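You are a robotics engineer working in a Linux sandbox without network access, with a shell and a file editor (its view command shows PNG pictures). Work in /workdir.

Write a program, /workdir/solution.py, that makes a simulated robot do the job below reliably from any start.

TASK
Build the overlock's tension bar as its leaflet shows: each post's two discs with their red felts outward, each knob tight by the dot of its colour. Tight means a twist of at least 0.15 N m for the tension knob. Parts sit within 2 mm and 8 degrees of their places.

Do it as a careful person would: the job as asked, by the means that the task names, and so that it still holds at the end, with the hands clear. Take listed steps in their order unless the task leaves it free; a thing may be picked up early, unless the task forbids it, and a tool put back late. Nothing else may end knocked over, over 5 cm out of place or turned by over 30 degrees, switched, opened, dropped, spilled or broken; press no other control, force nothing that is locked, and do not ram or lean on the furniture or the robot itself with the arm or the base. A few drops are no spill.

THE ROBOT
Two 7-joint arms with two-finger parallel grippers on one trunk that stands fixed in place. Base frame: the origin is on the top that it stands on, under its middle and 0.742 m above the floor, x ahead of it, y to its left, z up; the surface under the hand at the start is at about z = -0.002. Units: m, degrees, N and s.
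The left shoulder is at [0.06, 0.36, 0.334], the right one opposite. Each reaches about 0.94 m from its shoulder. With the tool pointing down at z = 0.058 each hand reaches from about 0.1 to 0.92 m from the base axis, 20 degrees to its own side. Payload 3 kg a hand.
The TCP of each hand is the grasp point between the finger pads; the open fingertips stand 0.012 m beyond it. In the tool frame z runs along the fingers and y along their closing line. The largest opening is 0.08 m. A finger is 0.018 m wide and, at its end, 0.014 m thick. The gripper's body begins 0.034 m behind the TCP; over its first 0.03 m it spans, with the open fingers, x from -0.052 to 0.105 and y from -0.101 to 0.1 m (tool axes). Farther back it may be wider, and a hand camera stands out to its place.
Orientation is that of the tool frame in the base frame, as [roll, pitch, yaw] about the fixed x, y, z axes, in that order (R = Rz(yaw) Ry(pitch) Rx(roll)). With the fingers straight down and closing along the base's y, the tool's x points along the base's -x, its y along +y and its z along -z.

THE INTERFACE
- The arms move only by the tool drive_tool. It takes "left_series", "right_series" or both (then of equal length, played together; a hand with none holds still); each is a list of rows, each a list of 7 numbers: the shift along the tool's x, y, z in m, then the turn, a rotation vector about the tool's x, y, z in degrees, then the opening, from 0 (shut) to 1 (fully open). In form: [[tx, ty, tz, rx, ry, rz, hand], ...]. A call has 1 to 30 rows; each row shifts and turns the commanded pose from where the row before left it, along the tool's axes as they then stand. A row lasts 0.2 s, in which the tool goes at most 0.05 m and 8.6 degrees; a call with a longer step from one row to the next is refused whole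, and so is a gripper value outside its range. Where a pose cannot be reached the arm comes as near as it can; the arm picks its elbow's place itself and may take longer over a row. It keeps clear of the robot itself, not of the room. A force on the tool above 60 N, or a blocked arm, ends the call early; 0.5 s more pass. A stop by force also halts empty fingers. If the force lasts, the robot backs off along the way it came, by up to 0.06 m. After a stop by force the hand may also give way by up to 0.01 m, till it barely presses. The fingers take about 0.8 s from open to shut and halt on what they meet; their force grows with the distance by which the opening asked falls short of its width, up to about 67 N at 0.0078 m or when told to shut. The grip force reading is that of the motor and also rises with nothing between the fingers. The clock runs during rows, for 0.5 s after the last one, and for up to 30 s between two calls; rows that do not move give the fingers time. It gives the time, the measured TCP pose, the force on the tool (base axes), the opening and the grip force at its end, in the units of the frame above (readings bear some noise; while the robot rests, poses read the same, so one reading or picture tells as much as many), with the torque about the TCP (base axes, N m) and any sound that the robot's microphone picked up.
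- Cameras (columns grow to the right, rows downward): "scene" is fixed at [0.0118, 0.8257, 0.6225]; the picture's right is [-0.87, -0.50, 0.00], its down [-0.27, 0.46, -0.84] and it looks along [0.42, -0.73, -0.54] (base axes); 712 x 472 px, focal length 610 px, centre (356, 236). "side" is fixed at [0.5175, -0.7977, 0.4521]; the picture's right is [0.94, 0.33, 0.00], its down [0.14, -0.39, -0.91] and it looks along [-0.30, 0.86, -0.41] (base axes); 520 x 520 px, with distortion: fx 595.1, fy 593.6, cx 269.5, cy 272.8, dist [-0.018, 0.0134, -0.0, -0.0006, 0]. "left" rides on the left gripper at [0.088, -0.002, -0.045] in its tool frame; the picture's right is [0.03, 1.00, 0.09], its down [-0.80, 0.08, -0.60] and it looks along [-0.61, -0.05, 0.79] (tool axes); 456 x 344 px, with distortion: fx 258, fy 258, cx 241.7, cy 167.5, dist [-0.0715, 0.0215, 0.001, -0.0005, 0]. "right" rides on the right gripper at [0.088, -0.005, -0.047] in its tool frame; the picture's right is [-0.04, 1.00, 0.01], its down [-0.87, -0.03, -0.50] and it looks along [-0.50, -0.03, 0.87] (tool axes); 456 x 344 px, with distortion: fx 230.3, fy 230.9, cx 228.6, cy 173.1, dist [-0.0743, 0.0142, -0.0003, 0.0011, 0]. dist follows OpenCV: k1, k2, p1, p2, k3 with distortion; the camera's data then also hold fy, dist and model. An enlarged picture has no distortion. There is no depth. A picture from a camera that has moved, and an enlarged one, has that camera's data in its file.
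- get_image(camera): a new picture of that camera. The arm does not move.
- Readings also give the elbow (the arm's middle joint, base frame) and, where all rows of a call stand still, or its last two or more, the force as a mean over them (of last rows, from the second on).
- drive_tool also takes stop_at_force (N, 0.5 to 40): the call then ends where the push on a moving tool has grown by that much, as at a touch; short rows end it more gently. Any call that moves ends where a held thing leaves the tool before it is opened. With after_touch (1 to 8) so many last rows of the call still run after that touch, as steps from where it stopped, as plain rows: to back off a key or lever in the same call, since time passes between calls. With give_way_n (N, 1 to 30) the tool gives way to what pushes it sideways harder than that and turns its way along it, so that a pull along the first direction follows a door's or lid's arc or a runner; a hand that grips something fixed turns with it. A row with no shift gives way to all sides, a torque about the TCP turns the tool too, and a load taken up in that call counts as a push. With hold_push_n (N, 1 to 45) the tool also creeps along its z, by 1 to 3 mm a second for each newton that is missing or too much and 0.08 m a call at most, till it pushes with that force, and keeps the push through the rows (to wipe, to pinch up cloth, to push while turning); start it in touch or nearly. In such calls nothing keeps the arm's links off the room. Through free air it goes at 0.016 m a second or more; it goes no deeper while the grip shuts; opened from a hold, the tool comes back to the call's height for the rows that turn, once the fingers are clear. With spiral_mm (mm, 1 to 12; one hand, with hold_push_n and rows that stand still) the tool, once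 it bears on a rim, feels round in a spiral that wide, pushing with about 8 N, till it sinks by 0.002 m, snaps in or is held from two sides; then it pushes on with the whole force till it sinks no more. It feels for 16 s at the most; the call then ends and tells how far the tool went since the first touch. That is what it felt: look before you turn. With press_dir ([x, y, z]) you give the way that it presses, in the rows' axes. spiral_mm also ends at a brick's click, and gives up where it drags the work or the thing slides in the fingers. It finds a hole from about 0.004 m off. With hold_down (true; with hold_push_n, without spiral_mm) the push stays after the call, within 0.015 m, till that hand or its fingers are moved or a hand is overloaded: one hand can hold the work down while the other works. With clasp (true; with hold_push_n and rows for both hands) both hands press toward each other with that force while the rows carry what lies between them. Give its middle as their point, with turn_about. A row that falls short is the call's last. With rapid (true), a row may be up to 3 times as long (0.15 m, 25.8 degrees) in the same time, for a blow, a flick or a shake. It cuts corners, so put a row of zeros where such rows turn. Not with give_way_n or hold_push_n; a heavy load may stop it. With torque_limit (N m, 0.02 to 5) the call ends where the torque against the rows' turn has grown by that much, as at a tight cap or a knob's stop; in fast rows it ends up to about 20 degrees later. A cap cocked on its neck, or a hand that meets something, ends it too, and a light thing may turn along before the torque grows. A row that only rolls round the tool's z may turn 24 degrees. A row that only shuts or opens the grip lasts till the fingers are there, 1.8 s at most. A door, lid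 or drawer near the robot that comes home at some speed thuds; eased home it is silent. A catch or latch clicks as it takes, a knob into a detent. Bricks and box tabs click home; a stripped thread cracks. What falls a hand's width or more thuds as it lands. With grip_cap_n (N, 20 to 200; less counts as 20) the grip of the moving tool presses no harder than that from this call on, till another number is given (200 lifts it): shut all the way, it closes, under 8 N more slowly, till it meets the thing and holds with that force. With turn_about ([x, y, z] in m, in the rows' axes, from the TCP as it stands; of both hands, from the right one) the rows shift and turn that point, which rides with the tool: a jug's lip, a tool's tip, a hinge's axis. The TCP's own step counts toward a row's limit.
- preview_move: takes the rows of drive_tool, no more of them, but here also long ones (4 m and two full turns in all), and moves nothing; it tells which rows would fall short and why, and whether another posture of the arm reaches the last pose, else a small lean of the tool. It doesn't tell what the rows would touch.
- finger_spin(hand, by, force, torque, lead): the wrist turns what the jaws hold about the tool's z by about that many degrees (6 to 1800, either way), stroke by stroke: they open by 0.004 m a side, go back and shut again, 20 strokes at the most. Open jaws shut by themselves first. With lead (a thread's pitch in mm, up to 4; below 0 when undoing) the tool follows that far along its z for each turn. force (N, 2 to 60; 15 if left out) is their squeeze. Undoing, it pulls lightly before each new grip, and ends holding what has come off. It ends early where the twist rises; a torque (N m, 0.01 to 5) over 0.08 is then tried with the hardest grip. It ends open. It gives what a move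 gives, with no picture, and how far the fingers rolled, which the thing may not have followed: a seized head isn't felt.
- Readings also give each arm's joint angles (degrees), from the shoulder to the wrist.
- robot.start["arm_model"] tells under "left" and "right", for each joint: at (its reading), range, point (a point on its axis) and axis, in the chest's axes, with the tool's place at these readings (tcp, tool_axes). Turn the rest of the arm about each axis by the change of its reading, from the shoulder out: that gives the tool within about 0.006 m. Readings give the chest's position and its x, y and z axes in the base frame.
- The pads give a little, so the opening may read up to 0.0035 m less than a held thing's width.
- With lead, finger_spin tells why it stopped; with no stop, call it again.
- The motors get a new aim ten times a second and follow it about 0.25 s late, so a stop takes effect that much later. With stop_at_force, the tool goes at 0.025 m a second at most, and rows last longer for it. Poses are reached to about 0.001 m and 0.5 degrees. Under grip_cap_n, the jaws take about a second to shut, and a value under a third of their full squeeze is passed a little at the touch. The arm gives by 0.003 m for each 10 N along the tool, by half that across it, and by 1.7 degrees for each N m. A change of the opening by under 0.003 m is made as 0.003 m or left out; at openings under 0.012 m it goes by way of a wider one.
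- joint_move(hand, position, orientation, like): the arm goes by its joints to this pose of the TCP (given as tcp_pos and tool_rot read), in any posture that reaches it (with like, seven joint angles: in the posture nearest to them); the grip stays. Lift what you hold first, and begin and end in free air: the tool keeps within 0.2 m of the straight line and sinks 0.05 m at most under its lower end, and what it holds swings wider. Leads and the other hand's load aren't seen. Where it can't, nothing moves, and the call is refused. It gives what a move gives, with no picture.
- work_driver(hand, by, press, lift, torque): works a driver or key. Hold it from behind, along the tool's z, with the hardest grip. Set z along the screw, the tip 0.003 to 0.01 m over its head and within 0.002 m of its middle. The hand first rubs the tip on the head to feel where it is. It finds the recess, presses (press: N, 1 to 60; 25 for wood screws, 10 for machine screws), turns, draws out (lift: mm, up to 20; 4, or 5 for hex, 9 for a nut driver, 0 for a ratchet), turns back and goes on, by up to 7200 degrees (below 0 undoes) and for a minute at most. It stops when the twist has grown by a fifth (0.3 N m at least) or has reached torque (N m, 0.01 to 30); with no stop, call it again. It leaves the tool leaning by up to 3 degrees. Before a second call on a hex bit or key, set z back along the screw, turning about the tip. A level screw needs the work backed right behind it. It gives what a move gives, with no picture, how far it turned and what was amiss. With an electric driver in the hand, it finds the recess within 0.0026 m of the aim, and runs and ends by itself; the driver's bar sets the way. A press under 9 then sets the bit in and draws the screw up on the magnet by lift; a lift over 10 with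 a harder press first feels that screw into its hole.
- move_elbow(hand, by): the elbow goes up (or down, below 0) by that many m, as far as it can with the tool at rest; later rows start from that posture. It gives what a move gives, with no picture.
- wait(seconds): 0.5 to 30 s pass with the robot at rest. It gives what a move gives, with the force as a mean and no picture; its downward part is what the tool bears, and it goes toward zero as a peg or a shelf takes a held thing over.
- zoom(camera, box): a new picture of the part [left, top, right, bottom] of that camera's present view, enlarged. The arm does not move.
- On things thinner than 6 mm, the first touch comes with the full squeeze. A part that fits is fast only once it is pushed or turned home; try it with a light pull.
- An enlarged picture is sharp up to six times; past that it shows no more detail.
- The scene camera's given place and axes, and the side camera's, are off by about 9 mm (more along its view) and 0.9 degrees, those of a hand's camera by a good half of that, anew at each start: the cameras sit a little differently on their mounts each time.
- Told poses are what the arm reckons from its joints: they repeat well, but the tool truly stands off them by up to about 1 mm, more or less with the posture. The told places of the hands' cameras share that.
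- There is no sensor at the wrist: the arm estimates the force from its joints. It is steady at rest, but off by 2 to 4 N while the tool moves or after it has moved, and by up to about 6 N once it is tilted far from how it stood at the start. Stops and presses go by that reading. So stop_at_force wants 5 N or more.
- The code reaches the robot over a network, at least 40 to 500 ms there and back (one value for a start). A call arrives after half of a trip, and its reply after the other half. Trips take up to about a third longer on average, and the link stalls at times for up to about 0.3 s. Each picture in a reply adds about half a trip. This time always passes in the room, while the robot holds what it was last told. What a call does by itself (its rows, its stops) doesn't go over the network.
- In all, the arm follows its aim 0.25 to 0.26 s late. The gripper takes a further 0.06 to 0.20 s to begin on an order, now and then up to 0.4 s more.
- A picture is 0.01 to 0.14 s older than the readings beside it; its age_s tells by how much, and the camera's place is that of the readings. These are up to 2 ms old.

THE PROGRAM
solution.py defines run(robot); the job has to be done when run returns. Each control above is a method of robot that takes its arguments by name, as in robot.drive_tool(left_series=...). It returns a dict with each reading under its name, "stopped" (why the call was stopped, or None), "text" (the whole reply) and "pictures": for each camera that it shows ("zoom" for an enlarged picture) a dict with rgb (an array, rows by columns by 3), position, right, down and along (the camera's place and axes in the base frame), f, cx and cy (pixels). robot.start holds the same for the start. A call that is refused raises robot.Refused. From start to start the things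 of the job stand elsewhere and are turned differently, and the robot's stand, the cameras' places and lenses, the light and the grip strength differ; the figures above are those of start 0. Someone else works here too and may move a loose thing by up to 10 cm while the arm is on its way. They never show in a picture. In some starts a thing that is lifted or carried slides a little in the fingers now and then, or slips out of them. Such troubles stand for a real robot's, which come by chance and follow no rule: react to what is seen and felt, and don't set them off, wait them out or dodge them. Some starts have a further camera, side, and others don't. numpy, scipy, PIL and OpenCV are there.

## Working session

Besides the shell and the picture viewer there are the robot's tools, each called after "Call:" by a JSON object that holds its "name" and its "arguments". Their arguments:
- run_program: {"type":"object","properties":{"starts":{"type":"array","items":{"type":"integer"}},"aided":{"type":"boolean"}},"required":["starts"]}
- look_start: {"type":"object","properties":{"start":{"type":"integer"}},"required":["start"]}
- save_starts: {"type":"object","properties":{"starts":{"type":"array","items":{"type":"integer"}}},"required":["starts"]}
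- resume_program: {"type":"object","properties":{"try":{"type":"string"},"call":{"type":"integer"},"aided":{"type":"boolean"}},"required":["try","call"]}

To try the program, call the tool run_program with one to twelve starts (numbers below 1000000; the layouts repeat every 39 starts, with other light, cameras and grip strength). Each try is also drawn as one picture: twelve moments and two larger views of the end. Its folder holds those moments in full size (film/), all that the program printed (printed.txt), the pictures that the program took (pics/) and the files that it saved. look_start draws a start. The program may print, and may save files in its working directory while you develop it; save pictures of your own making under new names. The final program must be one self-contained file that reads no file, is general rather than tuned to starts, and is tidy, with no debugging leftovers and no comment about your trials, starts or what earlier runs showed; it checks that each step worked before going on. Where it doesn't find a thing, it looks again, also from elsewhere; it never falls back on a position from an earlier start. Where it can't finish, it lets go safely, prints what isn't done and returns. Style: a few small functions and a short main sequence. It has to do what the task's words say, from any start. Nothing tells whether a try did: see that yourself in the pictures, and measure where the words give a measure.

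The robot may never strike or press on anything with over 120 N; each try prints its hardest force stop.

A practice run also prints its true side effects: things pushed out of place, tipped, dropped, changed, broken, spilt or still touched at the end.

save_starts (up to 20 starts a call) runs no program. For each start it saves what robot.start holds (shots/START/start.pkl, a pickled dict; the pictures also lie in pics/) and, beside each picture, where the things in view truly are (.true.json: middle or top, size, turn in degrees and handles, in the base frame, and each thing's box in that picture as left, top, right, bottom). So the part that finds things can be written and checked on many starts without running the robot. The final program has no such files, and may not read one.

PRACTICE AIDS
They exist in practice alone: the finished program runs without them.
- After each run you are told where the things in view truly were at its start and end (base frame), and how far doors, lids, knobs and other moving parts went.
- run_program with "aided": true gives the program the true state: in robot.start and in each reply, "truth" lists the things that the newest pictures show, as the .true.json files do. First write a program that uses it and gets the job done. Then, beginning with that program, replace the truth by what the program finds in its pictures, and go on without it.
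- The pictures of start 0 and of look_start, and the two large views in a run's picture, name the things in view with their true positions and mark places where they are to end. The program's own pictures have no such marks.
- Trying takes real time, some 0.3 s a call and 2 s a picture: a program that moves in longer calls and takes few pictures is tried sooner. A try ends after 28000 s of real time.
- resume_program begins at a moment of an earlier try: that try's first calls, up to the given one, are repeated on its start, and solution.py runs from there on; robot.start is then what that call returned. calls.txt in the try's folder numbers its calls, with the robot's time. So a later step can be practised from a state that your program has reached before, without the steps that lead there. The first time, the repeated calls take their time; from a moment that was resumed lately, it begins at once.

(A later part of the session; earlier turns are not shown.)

```bash
cd /workdir && ls && wc -l src/* && cat build.sh && cat src/00_geom.py src/10_arm.py
```

```text
__pycache__
build.sh
lib0.py
pics
runs
shots
solution.py
src
start0
tmp
tools
  149 src/00_geom.py
  164 src/10_arm.py
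  124 src/20_edges.py
   90 src/30_shapes.py
  159 src/40_spots.py
  155 src/50_bench.py
  137 src/60_survey.py
  309 src/70_work.py
   40 src/80_main.py
   43 src/dev_rec.py
 1370 total
#!/bin/bash
# build.sh dev [stop] | final
cd /workdir
if [ "$1" = final ]; then cat src/[0-9]*.py | grep -v '# DEV$' > solution.py
else (cat src/[0-9]*.py; echo "STOP = '$2'"; [ -n "$3" ] && cat $3; cat src/dev_rec.py) > solution.py; fi
python3 -m pyflakes solution.py 2>/dev/null; python3 -m py_compile solution.py && wc -l solution.py
"""Builds the overlock's tension bar: two discs, a spring and a knob on each of its four posts."""
import itertools
from contextlib import suppress
from dataclasses import dataclass
from functools import cached_property, lru_cache

import cv2
import numpy as np
from scipy import ndimage, optimize
from scipy.spatial.transform import Rotation

MM = 0.001
UP = np.array([0.0, 0.0, 1.0])


class Trouble(Exception):
    """A step did not work as it should."""


def require(condition, complaint):
    if not condition:
        raise Trouble(complaint)


# ---------------------------------------------------------------- geometry

def pose(rotation=np.eye(3), place=(0, 0, 0)):
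    matrix = np.eye(4)
    matrix[:3, :3], matrix[:3, 3] = rotation, place
    return matrix


def turn(vector):
    """Rotation matrix of a rotation vector in degrees."""
    return Rotation.from_rotvec(np.array(vector, float), degrees=True).as_matrix()


def turn_of(rotation):
    return Rotation.from_matrix(rotation[:3, :3]).as_rotvec(degrees=True)


def apply(matrix, points):
    return np.asarray(points) @ matrix[:3, :3].T + matrix[:3, 3]


def shifted(matrix, by):
    return pose(place=by) @ matrix


def raised(matrix, height):
    return shifted(matrix, UP * max(height - matrix[2, 3], 0))


def nudged(matrix, change):
    """A pose shifted by three lengths in mm and turned about its own origin by a rotation vector."""
    return pose(turn(change[3:]) @ matrix[:3, :3], matrix[:3, 3] + np.multiply(change[:3], MM))


def unit(vectors):
    return vectors / np.maximum(np.linalg.norm(vectors, axis=-1, keepdims=True), 1e-12)


def length(vectors):
    return np.linalg.norm(vectors, axis=-1)


def angle_between(a, b):
    return np.degrees(np.arccos(np.clip(unit(a) @ unit(b), -1, 1)))


def swing(a, b):
    """The smallest rotation that takes direction a to direction b."""
    return turn(unit(np.cross(a, b)) * angle_between(a, b))


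def bearing_of(vector):
    return np.degrees(np.arctan2(vector[1], vector[0]))


def wrap(degrees, middle=0.0):
    return (degrees - middle + 180) % 360 - 180 + middle


def hanging(heading, pitch=0.0):
    """Tool axes with the fingers down; the camera looks along the heading, and pitch swings the fingers toward it."""
    return turn(UP * heading) @ np.diag([-1.0, 1.0, -1.0]) @ turn([0, pitch, 0])


inverse = np.linalg.inv


def told_pose(picture):
    axes = np.array([picture["right"], picture["down"], picture["along"]]).T
    return pose(Rotation.from_matrix(axes).as_matrix(), picture["position"])


class View:
    """An undistorted picture of a hand's camera, with the poses of that camera and that hand."""

    def __init__(self, picture, arm):
        self.rgb, self.arm, self.gap = picture["rgb"], arm, arm.gap
        self.tool = told_pose(picture) @ inverse(arm.mount)
        self.f, self.middle = picture["f"], np.array([picture["cx"], picture["cy"]]) - 0.5

    @property
    def pose(self):
        return self.tool @ self.arm.camera

    @property
    def eye(self):
        return self.pose[:3, 3]

    @cached_property
    def logs(self):
        """Smoothed log colours, in which an edge is as strong in shade as in light."""
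        return np.log(cv2.GaussianBlur(np.float32(self.rgb), (0, 0), 1.2) + 20)

    def project(self, points):
        local = (points - self.eye) @ self.pose[:3, :3]
        return local[..., :2] / np.maximum(local[..., 2:], 1e-6) * self.f + self.middle

    def rays(self, pixels):
        flat = (np.asarray(pixels) - self.middle) / self.f
        return unit(np.concatenate([flat, np.ones_like(flat[..., :1])], -1) @ self.pose[:3, :3].T)

    def on_level(self, pixels, z):
        rays = self.rays(pixels)
        return self.eye + rays * (z - self.eye[2]) / np.minimum(rays[..., 2:], -1e-3)

    def scale(self, point):
        """Pixels per metre at a point."""
        return self.f / ((point - self.eye) @ self.pose[:3, 2])

    def shows(self, pixels, margin=2):
        return np.all((pixels >= margin) & (pixels < np.array(self.rgb.shape[1::-1]) - 1 - margin), -1)

    def sees(self, points):
        """Which points are in the picture and not behind a finger."""
        local, eye = apply(inverse(self.tool), points), apply(inverse(self.tool), self.eye)
        share = np.clip((np.array([[-9], [0], [9]]) * MM - local[:, 0]) / (eye[0] - local[:, 0]), 0, 1)
        x, y, z = np.moveaxis(local + (eye - local) * share[..., None], -1, 0) / MM
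        beyond = abs(y) - self.gap / MM / 2
        hidden = (abs(x) < 9.5) & (z < 11.5) & (beyond > -0.7) & (beyond < 16.5 - np.minimum(z, 0) / 2)
        return ~hidden.any(0) & self.shows(self.project(points), 4)


def sample(image, pixels):
    """Bilinear values of an image at a two-dimensional array of pixel places."""
    return cv2.remap(image, np.float32(pixels), None, cv2.INTER_LINEAR, borderMode=cv2.BORDER_REPLICATE)


# ---------------------------------------------------------------- one arm with its camera

FULL_GAP = 0.08
TRAVEL_HEIGHT = 0.115
NEAREST_REACH, TUCKED_REACH = 0.31, 0.28
REST_JOINTS = np.array([-28, -27, 0, 133, 0, 74, 0.0])
USUAL_JOINTS = np.array([40, -25, 0, 168, 0, 37, -45.0])
TUCKED_JOINTS = np.array([84, 13, -51, 148, -156, -27, -45.0])
FACING_JOINTS = np.array([[24, -23, 0, 158, 107, 73, roll] for roll in (0.0, -90.0)])


class Arm:
    """An arm works in its usual posture, or tucked: with the wrist turned over, to reach close to its own base."""

    def __init__(self, robot, side):
        self.robot, self.side, self.sign = robot, side, 1 if side == "left" else -1
        self.model = robot.start["arm_model"][side]
        self.base = np.add(robot.start["chest position"], self.model["point"][0]) * [1, 1, 0]
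        self.read(robot.start, resync=True)
        self.opening = self.gap
        self.lens = robot.get_image(camera=side)["pictures"][side]
        self.size = np.array(self.lens["rgb"].shape[1::-1])
        self.camera = self.mount = inverse(self.pose) @ told_pose(self.lens)
        self.rest = self.tool_at(REST_JOINTS)
        self.white = None

    def read(self, reply, resync=False):
        """Takes in a reply's readings; returns why the arm stopped, or None."""
        rotation = Rotation.from_euler("xyz", reply[f"{self.side}_tool_rot"], degrees=True).as_matrix()
        self.pose = pose(rotation, reply[f"{self.side}_tcp_pos"])
        self.gap = reply[f"{self.side}_finger_gap"]
        self.joints = np.array(reply[f"{self.side}_joint angles"])
        stopped = reply["stopped"] or ("out of reach" if "out of reach" in reply["text"] else None)
        if resync or stopped:
            self.aim = self.pose
        return stopped

    @property
    def place(self):
        return self.pose[:3, 3]

    @property
    def tucked(self):
        return self.joints[4] < -90

    def at(self, reach, bearing, z, heading):
        """A hanging pose; the bearing from the base, and the heading from that, count toward the arm's own side."""
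        return pose(hanging((bearing + heading) * self.sign), self.base + turn(UP * bearing * self.sign) @ [reach, 0, z])

    def reach(self, tool):
        """How far the wrist is from the base's axis."""
        return length((apply(tool, [0, 0, -0.21]) - self.base)[:2])

    def middle_heading(self, tool, tucked):
        return bearing_of(tool[:3, 3] - self.base) - (195 if tucked else 45) * self.sign

    def polar(self, tool):
        """Distance, bearing and height about the base, and the heading within the wrist's range."""
        offset = tool[:3, 3] - self.base
        heading = wrap(bearing_of(tool[:, 1]) - 90, self.middle_heading(tool, self.tucked))
        return np.array([length(offset[:2]), bearing_of(offset), offset[2], heading])

    def between(self, start, goal, step, twist):
        """Poses from start to goal: long ways swing round the base, and a hanging hand turns within the wrist's range."""
        a, b = self.polar(start), self.polar(goal)
        if max(start[2, 2], goal[2, 2]) > -0.5:
            a[3] = b[3] = 0
        way = goal[:3, 3] - start[:3, 3]
        tilt = turn_of(turn(UP * -b[3]) @ goal[:3, :3] @ start[:3, :3].T @ turn(UP * a[3]))
        arc = length((b - a)[:3] * [1, np.radians(max(a[0], b[0])), 1])
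        count = int(max(arc / step, np.hypot(b[3] - a[3], length(tilt)) / twist)) + 1
        for t in np.arange(1, count + 1) / count:
            reach, bearing, z, heading = a + (b - a) * t
            place = self.base + turn(UP * bearing) @ [reach, 0, z]
            rotation = turn(UP * heading) @ turn(tilt * t) @ turn(UP * -a[3]) @ start[:3, :3]
            yield pose(rotation, place if length(way[:2]) > 0.06 else start[:3, 3] + way * t)

    def path(self, goals, step, twist):
        poses = [self.aim]
        for goal in goals:
            poses += self.between(poses[-1], goal, step, twist)
        return poses

    def rows(self, goals, step, twist):
        poses = self.path(goals, step, twist)
        steps = [inverse(a) @ b for a, b in zip(poses, poses[1:])]
        return [np.r_[s[:3, 3], turn_of(s), np.clip(self.opening / FULL_GAP, 0, 1)].tolist() for s in steps]

    def can_reach(self, *goals):
        plans = (self.rows(goals, 0.03 * coarse, 10 * coarse) for coarse in itertools.count(1, 0.5))
        rows = next(rows for rows in plans if len(rows) <= 30)
        return "fall short" not in self.robot.preview_move(**{f"{self.side}_series": rows})["text"]

    def move(self, *goals, step=0.04, **options):
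        """Moves through poses and comes to rest; returns why the arm stopped early, or None."""
        rows = self.rows([*goals, goals[-1]], step, 8)
        self.aim = goals[-1]
        for first in range(0, len(rows), 30):
            stopped = self.read(self.robot.drive_tool(**{f"{self.side}_series": rows[first:first + 30]}, **options))
            if stopped:
                print("   stop:", stopped[:150], self.place * 1000, self.joints)  # DEV
                return stopped
        return None

    def go(self, *goals, **options):
        stopped = self.move(*goals, **options)
        require(not stopped, f"the {self.side} arm stopped: {stopped}")

    def creep(self, goal, heights):
        """Feels its way down to a pose in stages, each making up for the arm's lag; returns why it stopped, or None."""
        for height in heights:
            stopped = self.move(shifted(goal, UP * height + self.aim[:3, 3] - self.place), step=0.004, stop_at_force=8)
            print("   creep %.0f" % (height * 1000), ((self.place - goal[:3, 3] - UP * height) * 1000).round(2))  # DEV
            if stopped:
                return stopped
        return None

    def tool_at(self, joints):
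        """The tool's pose at some joint angles."""
        chain = pose(place=self.robot.start["chest position"])
        for axis, point, angle in zip(self.model["axis"], self.model["point"], joints - self.model["at"]):
            rotation = turn(np.multiply(axis, angle))
            chain = chain @ pose(rotation, point - rotation @ point)
        return chain @ pose(np.transpose(self.model["tool_axes"]), self.model["tcp"])

    def swing_to(self, joints, halvings=5):
        """Turns the joints evenly to new angles; in halves where the whole way is refused."""
        tool = self.tool_at(joints)
        angles = Rotation.from_matrix(tool[:3, :3]).as_euler("xyz", degrees=True)
        try:
            reply = self.robot.joint_move(hand=self.side, position=tool[:3, 3].tolist(), orientation=angles.tolist(), like=joints.tolist())
        except self.robot.Refused:
            require(halvings, f"the {self.side} arm cannot change its posture")
            self.swing_to((joints + self.joints) / 2, halvings - 1)
            self.swing_to(joints, halvings - 1)
            return
        stopped = self.read(reply, resync=True)
        if stopped:
            require("left the tool" in stopped, f"the {self.side} arm stopped: {stopped}")
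            self.swing_to(joints)

    def set_opening(self, opening):
        self.opening = opening
        self.move(self.aim)

    def zoom(self, low, high):
        box = np.clip([low, high], 0, self.size).ravel().tolist()
        return View(self.robot.zoom(camera=self.side, box=box)["pictures"]["zoom"], self)

    def overview(self):
        return self.zoom((0, 0), self.size)

    def look(self, point, radius):
        """An enlarged picture of the ball with this radius about a point."""
        local = apply(inverse(self.pose @ self.camera), point)
        depth = max(local[2], 0.3 * length(local))
        flat = local[:2] / depth
        k1, k2 = self.lens.get("dist", [0, 0])[:2]
        pixel = flat * np.polyval([k2, k1, 1], flat @ flat) * self.lens["f"] + [self.lens["cx"], self.lens["cy"]]
        half = self.size * np.clip(radius * self.lens["f"] * length(local) / depth ** 2 / self.size[1], 1 / 12, 1 / 2)
        middle = np.clip(pixel, half, self.size - half)
        return self.zoom(middle - half, middle + half)
```

```bash
cd /workdir && cat src/20_edges.py src/30_shapes.py src/40_spots.py
```

```text
# ---------------------------------------------------------------- fitting outlines to pictures
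# An outline is an array [point, 2, 3]: points on a thing's edges, each with a second point just along the edge.

def ring(radius, z=0.0, count=48, middle=(0, 0)):
    angles = np.linspace(0, 2 * np.pi, count, endpoint=False)[:, None] + [0, 1e-3]
    return np.stack([middle[0] + radius * np.cos(angles), middle[1] + radius * np.sin(angles), z + 0 * angles], -1)


def line(start, end, count):
    share = np.linspace(0, 1, count)[:, None, None] + [[0], [1e-3]]
    return np.multiply(start, 1 - share) + np.multiply(end, share)


def edge_pixels(view, outline):
    pixels = view.project(outline)
    return pixels[:, 0], unit(pixels[:, 1] - pixels[:, 0])[:, ::-1] * [1, -1]


@lru_cache(8)
def slopes_of(view, grain):
    """Products of a picture's slopes (across, mixed, down), at a grain of so many pixels."""
    logs = cv2.GaussianBlur(view.logs, (0, 0), 0.6 * grain) * np.float32(grain / 8)
    du, dv = cv2.Sobel(logs, -1, 1, 0), cv2.Sobel(logs, -1, 0, 1)
    return np.stack([(du * du).sum(2), (du * dv).sum(2), (dv * dv).sum(2)], -1)


def best_shift(view, outline, reach, grain):
    """The shift across the line of sight, within reach, that lays an outline best on the picture's edges."""
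    scale = view.scale(outline[:, 0].mean(0))
    steps = np.arange(-int(reach / grain), int(reach / grain) + 1) * grain
    shifts = np.stack(np.meshgrid(steps, steps), -1)
    shifts = shifts[length(shifts) <= reach]
    pixels, normals = edge_pixels(view, outline)
    places = pixels + shifts[:, None] * scale
    uu, uv, vv = np.moveaxis(sample(slopes_of(view, max(round(grain * scale, 1), 0.5)), places), -1, 0)
    across = uu * normals[:, 0] ** 2 + 2 * uv * normals[:, 0] * normals[:, 1] + vv * normals[:, 1] ** 2
    strength = np.sqrt(uu + vv)
    score = ((across / (uu + vv + 1e-9)) ** 6 * strength / (strength + 0.04) * view.shows(places)).mean(1)
    return view.pose[:3, :2] @ shifts[score.argmax()], score.max()


def nearest_edges(view, outline, reach):
    """For each point of an outline: the picture's edge within reach (pixels), the normal, and how sure it is (0 to 1)."""
    pixels, normals = edge_pixels(view, outline)
    if not len(pixels):
        return pixels, normals, np.zeros(0)
    span = np.clip(reach, 2, 60)[:, None] + 1
    steps = np.arange(-int(2 * span.max()), int(2 * span.max()) + 1) / 2
    places = pixels[:, None] + normals[:, None] * steps[:, None]
    along = (normals[:, ::-1] * [1, -1])[:, None]
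    profile = sum(sample(view.logs, places + along * k) for k in (-2, 0, 2)) / 3
    slope = length(ndimage.gaussian_filter1d(profile, 1.5, axis=1, order=1, mode="nearest")) * 2
    before, here, after = slope[:, :-2], slope[:, 1:-1], slope[:, 2:]
    sure = here ** 2 / (here ** 2 + 0.015 ** 2) * (here >= before) * (here > after) * (abs(steps[1:-1]) < span)
    pick = np.arange(len(pixels)), (sure * here ** 0.3 * np.exp(-(steps[1:-1] / span) ** 2)).argmax(1)
    fine = (after - before)[pick] / np.maximum(2 * (2 * here - before - after)[pick], 1e-9)
    found = pixels + normals * (steps[1:-1][pick[1]] + np.clip(fine, -1, 1) / 2)[:, None]
    return found, normals, sure[pick] * view.shows(found, 3)


def misses(view, outline, edges):
    """Distances in pixels from an outline's points to their edges."""
    return ((view.project(outline[:, 0]) - edges[0]) * edges[1]).sum(1)


def jacobian(function, at):
    value = function(at)
    return value, np.array([(function(at + step) - value) / 1e-3 for step in np.eye(len(at)) * 1e-3]).T


class Match:
    """A shape's outline paired with the edges near it in one view."""

    def __init__(self, shape, guess, view, reach):
        self.view = view
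        self.outline, play = shape.outline(view, guess)
        scale = view.scale(guess[:3, 3]) * MM
        self.edges = nearest_edges(view, apply(guess, self.outline), np.maximum(reach, 1.5 * play) * scale)
        self.noise = np.hypot(play * scale, 0.5)
        self.limit = np.maximum(self.noise, reach * scale / 3)

    def errors(self, guess):
        return misses(self.view, apply(guess, self.outline), self.edges)

    def weights(self, errors):
        return self.edges[2] / self.noise / np.sqrt(1 + (errors / self.limit) ** 2)

    def agreement(self, guess):
        return self.edges[2] / (1 + (self.errors(guess) / self.noise / 1.5) ** 4)


def fit(shape, guess, views, spread, change=np.zeros(6), reaches=(0.8, 0.6, 0.5, 0.4, 0.35, 0.35)):
    """The pose near a guess (spread: six sigmas, mm and degrees) that suits the views best, and how well (0 to 1)."""
    for reach in reaches:
        matches = [Match(shape, nudged(guess, change), view, reach) for view in views]
        for _ in range(2):
            normal, pull = np.diag(1.0 / np.square(spread)), change / np.square(spread)
            for match in matches:
                errors, slopes = jacobian(lambda c: match.errors(nudged(guess, c)), change)
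                weighted = slopes.T * match.weights(errors) ** 2 / 4
                normal, pull = normal + weighted @ slopes, pull + weighted @ errors
            change = change - np.linalg.solve(normal, pull)
    agreement = np.concatenate([match.agreement(nudged(guess, change)) for match in matches])
    return nudged(guess, change), agreement.sum() / max(len(agreement), 30)


def best(fits):
    return max(fits, key=lambda found: found[1])


def catch(shape, guess, view, spread, reach=5 * MM, depths=(0, -1.5, 1.5, -3, 3)):
    """Like fit, for one view and a guess that may be some millimetres off."""
    outline = apply(guess, shape.outline(view, guess)[0])
    if len(outline) < 10:
        return guess, 0.0
    shift = best_shift(view, outline, reach, max(reach / 14, 0.3 * MM))[0]
    ray = unit(guess[:3, 3] + shift - view.eye)
    weighted = ray / np.square(spread[:3])
    shift -= ray * (weighted @ shift) / (weighted @ ray)
    shifts = [shift + ray * depth * MM for depth in depths]
    shifts = [s + best_shift(view, outline + s, 1.21 * MM, 0.2 * MM)[0] for s in shifts]
    return best(fit(shape, guess, [view], spread, np.r_[s / MM, 0, 0, 0]) for s in shifts)


# ---------------------------------------------------------------- the shapes of the things (sizes in mm)

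class Round:
    """A part that is round about its z axis: its profile (z, radius), its circular edges (radius, z, play),
    and the least score at which a fit counts as a sight of it."""

    def __init__(self, profile, rings, least, flank_play=None):
        self.profile, self.rings, self.least, self.flank_play = np.array(profile, float), np.array(rings), least, flank_play
        self.radius, self.half = self.profile[:, 1].max() * MM, self.profile[-1, 0] * MM
        circles = [ring(radius, z, int(20 + 3.7 * radius)) for radius, z, _ in rings]
        self.edges = np.concatenate(circles)
        self.play = np.repeat([play for *_, play in rings], [len(circle) for circle in circles])

    @cached_property
    def flipped(self):
        other = Round(self.profile[::-1] * [-1, 1], self.rings * [1, -1, 1], self.least, self.flank_play)
        other.flipped = self
        return other

    def silhouette(self, eye):
        """Where the line of sight grazes a cylinder's flank, or a dome."""
        if self.flank_play:
            side, end = unit(np.cross(eye, UP)) * self.radius / MM, UP * (self.half / MM - 1)
            count = int(9 * length(unit(eye)[:2]) ** 2)
            return np.concatenate([line(side - end, side + end, count), line(-side - end, end - side, count)])
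        circle = ring(1, 0, 70)
        pick = (abs(eye[2]) * self.profile[:, 1] - np.sign(eye[2]) * np.outer(circle[:, 0] @ eye, self.profile[:, 0])).argmax(1)
        z, radius = self.profile[pick].T
        return (circle * radius[:, None, None] + UP * z[:, None, None])[radius * MM < self.radius]

    def outline(self, view, placed):
        """The edges that a view can see, in the part's frame, and the play of each point."""
        eye = apply(inverse(placed), view.eye) / MM
        points = self.edges[:, :1]
        toward = points + unit(eye - points) * np.array([[0.4], [1], [2], [4], [8]])
        free = np.all(length(toward[..., :2]) > np.interp(toward[..., 2], *self.profile.T, 0, 0), 1)
        grazed = self.silhouette(eye)
        edges = np.concatenate([self.edges[free], grazed]) * MM
        play = np.r_[self.play[free], [self.flank_play or 0.1] * len(grazed)]
        seen = view.sees(apply(placed, edges[:, 0]))
        return edges[seen], play[seen]


FELT_UP = Round([(-2, 7.5), (-1.5, 10), (-0.35, 12), (0.9, 13.4), (2, 13.4)],
                [(11.47, 2.05, 0.15), (4.43, 2.1, 0.15), (3.27, 2, 0.15), (13.43, 2, 0.15), (13.43, 0.9, 0.2), (3.27, -2.08, 0.06)], 0.56)
DOME_UP = FELT_UP.flipped
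SPRING = Round([(-8, 8.9), (8, 8.9)],
               [(radius, z * end, play) for end in (-1, 1) for radius, z, play in [(8.95, 8, 0.1), (3.24, 8, 0.1), (8.95, 6, 0.2)]], 0.58, 0.7)
KNOB = Round([(-9, 13.1), (9, 13.1)], [(7.45, 9.5, 0.15), (13.15, 9, 0.4), (13.15, -8.8, 0.4), (3.3, -9, 0.3)], 0.66, 0.4)

COLOURS = ("yellow", "red", "green", "blue")
POSTS = np.array([[x, 0, 38.3] for x in (-93, -31, 31, 93)]) * MM
FEET = POSTS * [1, 1, 0]
DOTS = FEET - [0, 27 * MM, 0]
BAR_TOP, BOSS, BOARD = 22 * MM, 8 * MM, 8 * MM


class BarShape:
    """The bar's dots and the ends of its posts; its frame lies on its top, midway between the posts."""

    def __init__(self):
        self.stacks = np.full(4, BOSS)

    def outline(self, view, placed):
        eye = apply(inverse(placed), view.eye) / MM
        dots = np.concatenate([ring(7.87, 0, 40, dot / MM) for dot in DOTS])
        for foot, stack in zip(FEET / MM, self.stacks / MM):
            sight = dots[:, :1] + (eye - dots[:, :1]) * np.linspace(8, stack, 8)[:, None] / eye[2]
            dots = dots[length((sight - foot)[..., :2]).min(1) > 14]
        pieces = [dots]
        for top, stack in zip(POSTS / MM, self.stacks / MM):
            if stack < top[2]:
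                side = unit(np.cross(eye - top, UP)) * 2.95
                pieces += [ring(2.0, top[2], 24, top)] + [line(top + s - 2 * UP, top + s - 6 * UP, 6) for s in (side, -side)]
        edges = np.concatenate(pieces) * MM
        seen = view.sees(apply(placed, edges[:, 0]))
        return edges[seen], np.full(seen.sum(), 0.08)


class FingersShape:
    """Two edges of each finger's pad, in the tool's frame."""

    def outline(self, view, placed):
        y = view.gap / MM / 2
        pad = np.concatenate([line([8.58, y + 9.47, 0.9], [8.58, y + 9.47, 7.9], 12), line([8.58, y + 1.5, 9.92], [8.58, y + 8, 9.92], 12)])
        edges = np.concatenate([pad, pad * [1, -1, 1]]) * MM
        seen = view.shows(view.project(apply(placed, edges[:, 0])))
        return edges[seen], np.full(seen.sum(), 0.08)


# ---------------------------------------------------------------- finding the things in pictures

WORK_AREA = np.stack(np.mgrid[80:640, -620:620], -1) * MM
HUES, LEAST_CHROMA = np.array([50, 358, 140, 218]), (0.6, 0.4, 0.2, 0.3)


def spots(view, z, radii, least):
    """Middles of round things with one of these radii (mm) near a level, the plainest first."""
    places = np.dstack([WORK_AREA, np.full(WORK_AREA.shape[:2], z)])
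    pixels = view.project(places)
    logs = sample(view.logs, pixels)
    grain = ((cv2.Sobel(logs, -1, 0, 1) + 1j * cv2.Sobel(logs, -1, 1, 0)) ** 2).sum(2)
    grain *= view.shows(pixels) / (abs(grain) + 0.02)
    offsets = np.arange(-18, 19)[:, None] + 1j * np.arange(-18, 19)
    roundness = 0
    for radius in radii:
        band = np.exp(-(abs(offsets) - radius) ** 2 / 4)
        kernel = band / band.sum() * np.exp(2j * np.angle(offsets))
        roundness = np.maximum(roundness, cv2.filter2D(grain.real, -1, kernel.real) + cv2.filter2D(grain.imag, -1, kernel.imag))
    peaks = (roundness == ndimage.maximum_filter(roundness, 25)) & (roundness > least)
    found = places[peaks][np.argsort(-roundness[peaks])]
    return found[view.sees(found)]


def bare_places(view, z):
    """Places on a level in the middle of the table, with how much the colour varies about each."""
    places = np.mgrid[200:420:30, -240:241:30, 0:1].reshape(3, -1).T * MM + UP * z
    places = places[view.sees(places)]
    patch = np.mgrid[-24:25:1.5, -24:25:1.5, 0:1].reshape(3, -1).T * MM
    return places, np.ptp(sample(view.logs, view.project(places[:, None] + patch)), axis=1).max(1)


def colour_at(view, placed, radii, z=0.0, percent=50):
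    """The log colour along circles (mm) about the z axis of a pose."""
    points = np.stack([ring(radius, z)[:, 0] for radius in radii]) * MM
    return np.percentile(sample(view.logs, view.project(apply(placed, points))), percent, axis=(0, 1))


def chroma(colours):
    """Hue and saturation of log colours, as complex numbers."""
    return colours @ np.exp(2j * np.pi * np.arange(3) / 3)


def likeness(colour):
    """How strongly a log colour, taken against white, shows each of the four paints (0 to 1)."""
    return np.exp(-(wrap(np.angle(chroma(colour), deg=True) - HUES) / 30) ** 2) * min(abs(chroma(colour)) / 0.35, 1)


def find_bar(view, z):
    """The rough pose of the bar, whose top is near level z, from the row of its dots; None if it is not in view."""
    places = spots(view, z, [8], 0.3)[:40]
    paints = np.array([likeness(colour_at(view, pose(place=p), [2, 4]) - colour_at(view, pose(place=p), [12.5], percent=65)) for p in places])
    most, row = 2.2, None
    for a, b in itertools.permutations(places, 2):
        if abs(length(b - a) - 62 * MM) < 8 * MM:
            gaps = length(places - (a + np.outer([-1, 0, 1, 2], b - a))[:, None])
            votes = paints[gaps.argmin(1), range(4)] * (gaps.min(1) < 5 * MM)
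            if votes.sum() > most:
                most, row = votes.sum(), np.polyfit(DOTS[:, 0], places[gaps.argmin(1)], 1, w=votes)
    if row is None:
        return None
    along, middle = row
    return pose(turn(UP * bearing_of(along)), view.eye + (middle - view.eye) / length(along)) @ pose(place=-DOTS.mean(0))


def stereo_points(a, b):
    """The places of the features that two views share."""
    sift = cv2.SIFT_create(contrastThreshold=0.015)
    (keys_a, looks_a), (keys_b, looks_b) = (sift.detectAndCompute(cv2.cvtColor(v.rgb, cv2.COLOR_RGB2GRAY), None) for v in (a, b))
    if not keys_a or not keys_b:
        return np.zeros((0, 3))
    pairs = cv2.BFMatcher(crossCheck=True).match(looks_a, looks_b)
    rays_a, rays_b = a.rays([keys_a[m.queryIdx].pt for m in pairs]), b.rays([keys_b[m.trainIdx].pt for m in pairs])
    normals = np.cross(rays_a, rays_b)
    depths = (np.cross(b.eye - a.eye, rays_b) * normals).sum(1) / np.maximum(length(normals) ** 2, 1e-9)
    meet = (abs(unit(normals) @ (b.eye - a.eye)) < 3 * MM) & (depths > 0.15) & (depths < 0.9)
    return (a.eye + rays_a * depths[:, None])[meet]


def find_leaflets(views, table):
    """The plane (normal and offset) of the leaflets, which lean back by 30 degrees; None if the views don't show it."""
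    points = np.concatenate([stereo_points(a, b) for a, b in zip(views, views[1:])])
    points = points[(points[:, 2] > table + 0.03) & (points[:, 0] > 0.3)]
    most, plane = 15, None
    for bearing in np.arange(-30, 30, 0.5):
        normal = turn(UP * bearing) @ turn([0, -60, 0]) @ UP
        offsets = points @ normal
        votes = np.exp(-((offsets[:, None] - offsets) / (3 * MM)) ** 2).sum(1)
        if votes.max(initial=0) > most:
            most, plane = votes.max(), (normal, offsets[votes.argmax()])
    return plane


@dataclass(eq=False)
class Part:
    shape: Round
    kind: str
    pose: np.ndarray
    score: float

    @property
    def place(self):
        return self.pose[:3, 3]

    @property
    def axis(self):
        return self.pose[:3, 2] if angle_between(self.pose[:3, 2], UP) > 6 else UP


def spring_kind(view, placed):
    """Light and shade play on a spring's cap, but the wall of its bore stays black or light."""
    eye = apply(inverse(placed), view.eye)
    if 12 < angle_between(eye, UP) < 65:
        wall = colour_at(view, placed @ pose(place=unit(eye * [1, 1, 0]) * -1.8 * MM), [0.4, 0.8], 8) - view.arm.white
        return "white spring" if wall.mean() > -1.35 else "black spring"
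    cap = colour_at(view, placed, [5, 6, 7], 8) - view.arm.white
    return "black spring" if cap.mean() < -0.7 and angle_between(eye, UP) < 65 else "spring"


def kind_of(view, shape, placed):
    """Names a part by its colour, as far as the view tells it; None if the colour doesn't suit its shape."""
    if shape is SPRING:
        return spring_kind(view, placed)
    if shape in (FELT_UP, DOME_UP):
        red = likeness(colour_at(view, placed, [7.5, 9, 10.5], 2, 35) - view.arm.white)[1] > 0.4
        return "disc" if red == (shape is FELT_UP) else None
    points = apply(placed, np.stack([ring(10.5, z)[:, 0] for z in (8, 0)]) * MM)
    colours = sample(view.logs, view.project(points)).reshape(-1, 3) - view.arm.white
    vivid = colours[np.argsort(abs(chroma(colours)))[len(colours) * 4 // 5]]
    paint = likeness(vivid).argmax()
    return f"{COLOURS[paint]} knob" if likeness(vivid)[paint] > 0.3 and abs(chroma(vivid)) > LEAST_CHROMA[paint] else None


def tilted(tilt, count):
    return [turn(UP * bearing) @ turn([0, tilt, 0]) for bearing in np.arange(count) * 360 / count]


UPRIGHT = [(shape, np.eye(3)) for shape in (FELT_UP, DOME_UP, SPRING, KNOB, KNOB.flipped)]
TOPPLED = ([(shape, axes) for shape, _ in UPRIGHT for axes in tilted(17, 6) + tilted(35, 12)]
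           + [(shape, axes) for shape in (SPRING, KNOB) for axes in tilted(90, 25)])


def identify(view, place):
    """The part near a place that explains a view best, however it lies; None if there is none."""
    def promise(guess):
        shape, placed = guess[0], pose(guess[1], place)
        outline = apply(placed, shape.outline(view, placed)[0])[::2]
        return best_shift(view, outline, 10 * MM, 0.8 * MM)[1] if len(outline) > 15 else 0

    def explain(shape, axes, play):
        placed, score = catch(shape, pose(axes, place), view, [5, 5, 6, play, play, play], 11 * MM, depths=(0,))
        return Part(shape, kind_of(view, shape, placed), placed, score)

    parts = [explain(*guess, 2) for guess in UPRIGHT]
    if not any(part.kind and part.score > 0.8 for part in parts):
        parts += [explain(*guess, 8) for guess in sorted(TOPPLED, key=promise)[-8:]]
    return max((part for part in parts if part.kind and part.score > part.shape.least), key=lambda part: part.score, default=None)
```

```bash
cd /workdir && cat src/50_bench.py src/60_survey.py
```

```text
# ---------------------------------------------------------------- the work place, and getting about in it

def column(place, radius, height):
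    """Points on the flank of an upright cylinder."""
    levels = np.linspace(height, 0, int(height / 0.02) + 1, endpoint=False)
    return np.concatenate([ring(radius, z, int(8 + radius / 0.004))[:, 0] + place for z in levels])


def hand_boxes(opening):
    """Low and high corners of the hand's body, its plug, camera and wrist, and the fingers' tips and roots."""
    y = opening / MM / 2
    body = [[(-32, -103, -95), (32, 103, -34)], [(-52, -40, -95), (-32, 40, -34)],
            [(32, -20, -85), (110, 20, -42)], [(-55, -55, -290), (55, 55, -95)]]
    finger = np.array([[(-9, y, -8), (9, y + 17, 12)], [(-11, y, -34), (11, y + 27, -8)]])
    return np.sort(np.concatenate([body, finger, finger * [1, -1, 1]]), axis=1) * MM


class Bench:
    """What the robot knows of its work place."""

    def __init__(self, robot):
        self.robot = robot
        self.arms = [Arm(robot, side) for side in ("left", "right")]
        self.bar, self.bar_shape, self.leaflets = None, BarShape(), None
        self.parts, self.held, self.tried = [], None, []

    @property
    def table(self):
        return self.bar[2, 3] - BAR_TOP

    def other(self, arm):
        return self.arms[arm is self.arms[0]]

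    def on_post(self, index, height):
        return apply(self.bar, FEET[index] + UP * height)

    def obstacles(self, arm, target=None):
        """Points on all that the hand has to keep clear of, but for what stands right at a target."""
        top = [(x, y, 0) for x in np.linspace(-128, 128, 27) for y in np.linspace(-43, 35, 9)]
        guides = [(x + side, 25.5, z) for x in FEET[:, 0] / MM for side in (-5, 5) for z in (8, 16)]
        things = [apply(self.bar, np.array(top + guides) * MM), column(UP * self.table, 0.075, 0.12)]
        for foot, stack in zip(apply(self.bar, FEET), self.bar_shape.stacks):
            things += [column(foot, 3 * MM, POSTS[0, 2]), column(foot, 13.5 * MM, stack)]
        things += [apply(part.pose, part.shape.edges[::5, 0] * MM) for part in self.parts]
        things += [column(other.base, 0.098, 0.4) for other in self.arms] + [column(self.other(arm).base + UP * 0.17, 0.135, 0.23)]
        return np.concatenate([points for points in things if target is None or length((points - target)[:, :2]).max() > 19 * MM])

    def clearance(self, tool, opening, obstacles):
        """The hand's least distance from the obstacles, the leaflets and the boards; below 0 where they meet."""
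        boxes = hand_boxes(opening)
        local = apply(inverse(tool), obstacles)
        local = local[length(local[:, :2]) < 0.14, None]
        outside = np.maximum(boxes[:, 0] - local, local - boxes[:, 1])
        gaps = length(np.maximum(outside, 0)) + np.minimum(outside.max(-1), 0)
        corners = apply(tool, boxes[:, list(itertools.product((0, 1), repeat=3)), range(3)])
        normal, offset = self.leaflets
        return min(gaps.min(initial=1), (corners @ normal).min() - offset - 3 * MM, corners[:4, :, 2].min() - self.table - BOARD)


def holding(held, place, heading, axis=UP):
    """The tool's pose that puts a part (held: its pose in the tool) at a place, with its axis along a direction."""
    rotation = swing(UP, axis) @ swing(hanging(heading) @ held[:3, 2], UP) @ hanging(heading)
    return pose(rotation, place - rotation @ held[:3, 3])


def strain(arm, tool):
    """How awkward a pose's distance is for an arm."""
    return np.interp(arm.reach(tool), [0.15, 0.16, 0.2, NEAREST_REACH - MM, NEAREST_REACH, 0.38, 0.62, 0.77, 0.81],
                     [50, 3.5, 2.8, 2.8, 1, 0, 0, 2.5, 50])


def awkwardness(bench, arm, tool, opening, obstacles):
    """How badly a pose suits an arm: by its reach, its wrist's range, the room about the hand and earlier failures."""
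    twist = abs(wrap(arm.polar(tool)[3] - arm.middle_heading(tool, arm.reach(tool) < NEAREST_REACH)))
    room = bench.clearance(tool, opening, obstacles) / MM
    failures = sum(other is arm and length((old - tool)[:3, 3]) < 0.02 and length(turn_of(inverse(old) @ tool)) < 35 for other, old in bench.tried)
    return (strain(arm, tool) + np.interp(twist, [0, 110, 145, 170], [0, 0.5, 2, 50])
            + np.interp(room, [-20, 0, 2, 8], [80, 8, 2.5, 0]) + 2 * failures)


def route(bench, arm, goal):
    """Way points: up, across at a height that is clear, and down to the goal."""
    if arm.tucked:
        outward = [unit((tool[:3, 3] - arm.base) * [1, 1, 0]) * (TUCKED_REACH - arm.polar(tool)[0]) for tool in (arm.aim, goal)]
        return [raised(shifted(tool, way), TRAVEL_HEIGHT) for tool, way in zip((arm.aim, goal), outward)] + [goal]
    obstacles = bench.obstacles(arm)
    for height in np.arange(TRAVEL_HEIGHT, 0.3, 0.03):
        ways = [raised(arm.aim, height), raised(goal, height)]
        rooms = [bench.clearance(tool, arm.opening, obstacles) for tool in (ways[0], *arm.between(*ways, 0.03, 12))]
        if min(rooms) >= min(10 * MM, rooms[0] - 3 * MM, rooms[-1] - 3 * MM):
            break
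    return ways + [goal]


def go_to_middle(bench, arm):
    _, bearing, _, heading = arm.polar(arm.aim) * arm.sign
    arm.go(*route(bench, arm, arm.at(0.33, -40, 0.19, heading - bearing)))


def untuck(bench, arm):
    """Brings a tucked arm or a strayed elbow back to the usual posture, over the middle of the table."""
    if arm.tucked:
        arm.move(route(bench, arm, arm.aim)[0])
        arm.swing_to(TUCKED_JOINTS)
        arm.swing_to(USUAL_JOINTS)
    elif max(abs(arm.joints[[2, 4]])) > 60:
        print("   strayed", arm.side, arm.joints)  # DEV
        go_to_middle(bench, arm)
        arm.swing_to(USUAL_JOINTS)


def tuck(bench, arm, tool):
    """Tucks an arm, and swings it round by its joints till it faces a pose."""
    if arm.tucked:
        arm.move(route(bench, arm, arm.aim)[0])
    else:
        go_to_middle(bench, arm)
        arm.swing_to(TUCKED_JOINTS)
    _, bearing, _, heading = (arm.polar(tool) - arm.polar(arm.tool_at(TUCKED_JOINTS))) * arm.sign
    arm.swing_to(TUCKED_JOINTS + [-bearing, 0, 0, 0, 0, 0, np.clip(heading - bearing, -160, 160)])
    print("   tucked", arm.side, arm.joints)  # DEV


def park(bench, arm):
    if length(arm.place - arm.rest[:3, 3]) > 0.02:
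        untuck(bench, arm)
        arm.go(*route(bench, arm, arm.rest))


def use(bench, arm, tool=None):
    """Sends the other arm to rest, and gives this one the posture that suits a pose."""
    park(bench, bench.other(arm))
    bench.arm = arm
    if tool is not None and arm.reach(tool) < NEAREST_REACH:
        tuck(bench, arm, tool)
    else:
        untuck(bench, arm)


def approach(bench, options, opening, hover):
    """Takes the best of some options (arm, pose, extra cost) that is in reach, and readies its arm."""
    obstacles = {arm: bench.obstacles(arm, tool[:3, 3]) for arm, tool in {arm: tool for arm, tool, _ in options[::-1]}.items()}
    costs = [awkwardness(bench, arm, tool, opening, obstacles[arm]) + extra for arm, tool, extra in options]
    for index in np.argsort(costs)[:40]:
        arm, tool, _ = options[index]
        if costs[index] < 30:
            use(bench, arm, tool)
            if arm.can_reach(*route(bench, arm, shifted(tool, UP * hover)), tool):
                print("  option", arm.side, "cost %.1f (best %.1f) reach %.2f lean %.0f room %.1f" % (costs[index], min(costs), arm.reach(tool), angle_between(tool[:3, 2], -UP), bench.clearance(tool, opening, obstacles[arm]) * 1000), arm.polar(tool))  # DEV
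                bench.tried.append((arm, tool))
                return tool
    raise Trouble("no hand can get there")


# ---------------------------------------------------------------- getting to know the work place

STRIPS = (0.08, 0.24, 0.40)
COARSE_TO_FINE = (3, 2, 1, 0.6, 0.4, 0.35)


def lookout(arm, x, y, ahead=5):
    """The tool's pose in which its camera is high over this place and looks down, and so many degrees ahead."""
    axis = arm.camera[:3, 2]
    tool = pose(hanging(0, np.degrees(np.arctan2(-axis[0], axis[2])) - ahead))
    return shifted(tool, [x, y, 0.37] - apply(tool, arm.camera[:3, 3]))


def sight_bar(bench):
    """The bar's pose as the arm in use sees it from where it is, with the views; None if it doesn't see it."""
    arm = bench.arm
    rough = find_bar(arm.overview(), BAR_TOP)
    if rough is None:
        return None
    views = [arm.look(apply(rough, middle), 0.03) for middle in (DOTS + POSTS) / 2]
    placed, score = fit(bench.bar_shape, rough, views, [3, 3, 3, 1, 1, 1], reaches=COARSE_TO_FINE)
    print("  bar seen", arm.side, fmt(placed), "%.2f" % score)  # DEV
    return (placed, views) if score > 0.4 else None


def seek_bar(bench):
    arm = bench.arm
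    for x, y in [(0.3, 0.08), (0.25, 0), (0.33, -0.1), (0.27, 0.2)]:
        goal = lookout(arm, x, y * arm.sign)
        arm.go(*(route(bench, arm, goal) if bench.leaflets else [goal]))
        sight = sight_bar(bench)
        if sight:
            return sight
    raise Trouble("the bar is not to be seen")


def levelled(placed):
    return pose(turn(UP * bearing_of(placed[:, 0])), placed[:3, 3])


def solve_camera(arm, sights):
    """The camera's pose in the hand that makes the sights of the bar agree; the first, far one counts less."""
    marks, first = np.r_[DOTS, POSTS], levelled(sights[0][0])
    seen = [(views[0].tool, apply(inverse(views[0].pose) @ placed, marks)) for placed, views in sights]

    def errors(change):
        camera, bar = nudged(arm.mount, change[:6]), nudged(first, [*change[6:9], 0, 0, change[9]])
        gaps = np.array([apply(tool @ camera, points) - apply(bar, marks) for tool, points in seen]) / MM
        return np.r_[0.3 * gaps[0].ravel(), gaps[1:].ravel(), change[:3] / 20, change[3:6] / 1.5]

    return nudged(arm.mount, optimize.least_squares(errors, np.zeros(10)).x[:6])


def align_with_fingers(arm):
    """Settles the camera's height and roll in the hand, which the sights of the bar leave loose."""
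    views = [arm.look(apply(arm.pose, [0.009, side * (arm.gap / 2 + 0.005), 0.008]), 0.014) for side in (-1, 1)]
    tool = views[0].tool
    placed, score = best(fit(FingersShape(), shifted(tool, UP * dz * MM), views, [0.5, 0.5, 2, 0.01, 0.01, 0.01]) for dz in range(-5, 6))
    print("  fingers", fmt(inverse(tool) @ placed), "%.2f" % score)  # DEV
    if score > 0.6:
        arm.camera = inverse(placed) @ tool @ arm.camera


def calibrate(bench):
    """Finds the bar, and from several sights of it how the camera of the arm in use truly sits and what it sees as white."""
    arm = bench.arm
    sights = [seek_bar(bench)]
    rough = sights[0][0]
    for twist in (45, 125, -35):
        rotation = hanging(arm.middle_heading(rough, False) + twist * arm.sign)
        arm.go(pose(rotation, rough[:3, 3] + UP * 0.16))
        sights += filter(None, [sight_bar(bench)])
    require(len(sights) > 2, "the bar is not to be seen from close by")
    placed, views = sights[-1]
    seen = inverse(views[0].pose) @ placed
    arm.camera = solve_camera(arm, sights)
    align_with_fingers(arm)
    bench.bar = levelled(views[0].pose @ seen)
    arm.white = np.median([colour_at(view, bench.bar @ pose(place=dot), [11], percent=65) for view, dot in zip(views, DOTS)], 0)
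    print("CAL", arm.side, (inverse(arm.mount) @ arm.camera)[:3, 3] * 1000, turn_of(inverse(arm.mount) @ arm.camera), fmt(views[0].pose @ seen), arm.white)  # DEV
    bench.robot.keep(arm.side, (arm.camera, arm.white))  # DEV


def scan(bench, x, y, width=0.095, least=0.42):
    """Looks down from a place, and lists anew the loose parts on the strip of table that runs under it."""
    use(bench, bench.arms[0 if y > 0 else 1])
    arm = bench.arm
    arm.opening = FULL_GAP
    arm.go(*route(bench, arm, lookout(arm, x, y)))
    view, (normal, offset) = arm.overview(), bench.leaflets
    places = spots(view, bench.table + 0.02, [9, 13], least)
    places = places[(abs(places[:, 1] - y) < width) & (places @ normal > offset + 5 * MM)]
    places = places[length(places[:, None] - apply(bench.bar, DOTS)).min(1) > 4 * MM]
    bench.parts = [part for part in bench.parts if abs(part.place[1] - y) > width - 0.01 or not view.sees(part.place[None])[0]]
    for place in places[:24]:
        part = identify(arm.look(place, 0.028), view.on_level(view.project(place), bench.table + 0.014))
        if part and length((apply(bench.bar, FEET) - part.place)[:, :2]).min() > 16 * MM:
            print("    spot", part.kind, name(part), fmt(part.pose), "%.2f" % part.score, check(bench, part))  # DEV
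            twins = [other for other in bench.parts if length((other.place - part.place)[:2]) < 14 * MM]
            bench.parts = [other for other in bench.parts if other not in twins] + [max(twins + [part], key=lambda twin: twin.score)]


def survey(bench):
    """Clears the view, and lets each arm find the bar, the leaflets and the parts on its side."""
    for arm in bench.arms:
        arm.opening = FULL_GAP
        arm.go(raised(arm.aim, arm.rest[2, 3]), arm.rest)
    views = []
    for arm in bench.arms:
        use(bench, arm)
        for y in STRIPS[::-1]:
            arm.go(lookout(arm, 0.3, y * arm.sign, ahead=35))
            views.append(arm.overview())
        calibrate(bench)
        bench.leaflets = find_leaflets(views, bench.table)
        require(bench.leaflets, "the leaflets are not to be seen")
        print("LEAF", bench.leaflets)  # DEV
        for y in STRIPS:
            scan(bench, 0.3, y * arm.sign)


def find(bench, kind, shape):
    """The loose part that suits best; where none is known for sure, it looks again, first nearby and then from other places."""
    def doubt(part):
        failures = sum(length((tool[:3, 3] - part.place)[:2]) < 0.02 for _, tool in bench.tried)
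        return (part.shape is not shape) + failures / 3 + (part.kind != kind) / 3 + (1 - part.score) / 2

    strips = sorted([*STRIPS, *np.negative(STRIPS)], key=lambda y: abs(y - bench.arm.place[1]))
    scans = [(0.3, y) for y in strips] + [(x, y * stretch, 0.2, 0.3) for x, stretch in ((0.25, 0.7), (0.35, 1.15)) for y in strips]
    for count, where in enumerate(scans):
        part = min((part for part in bench.parts if kind.endswith(part.kind)), key=doubt, default=None)
        if part and (doubt(part) < 1 or count >= len(strips)):
            return part
        scan(bench, *where)
    raise Trouble(f"no {kind} is to be seen")
```

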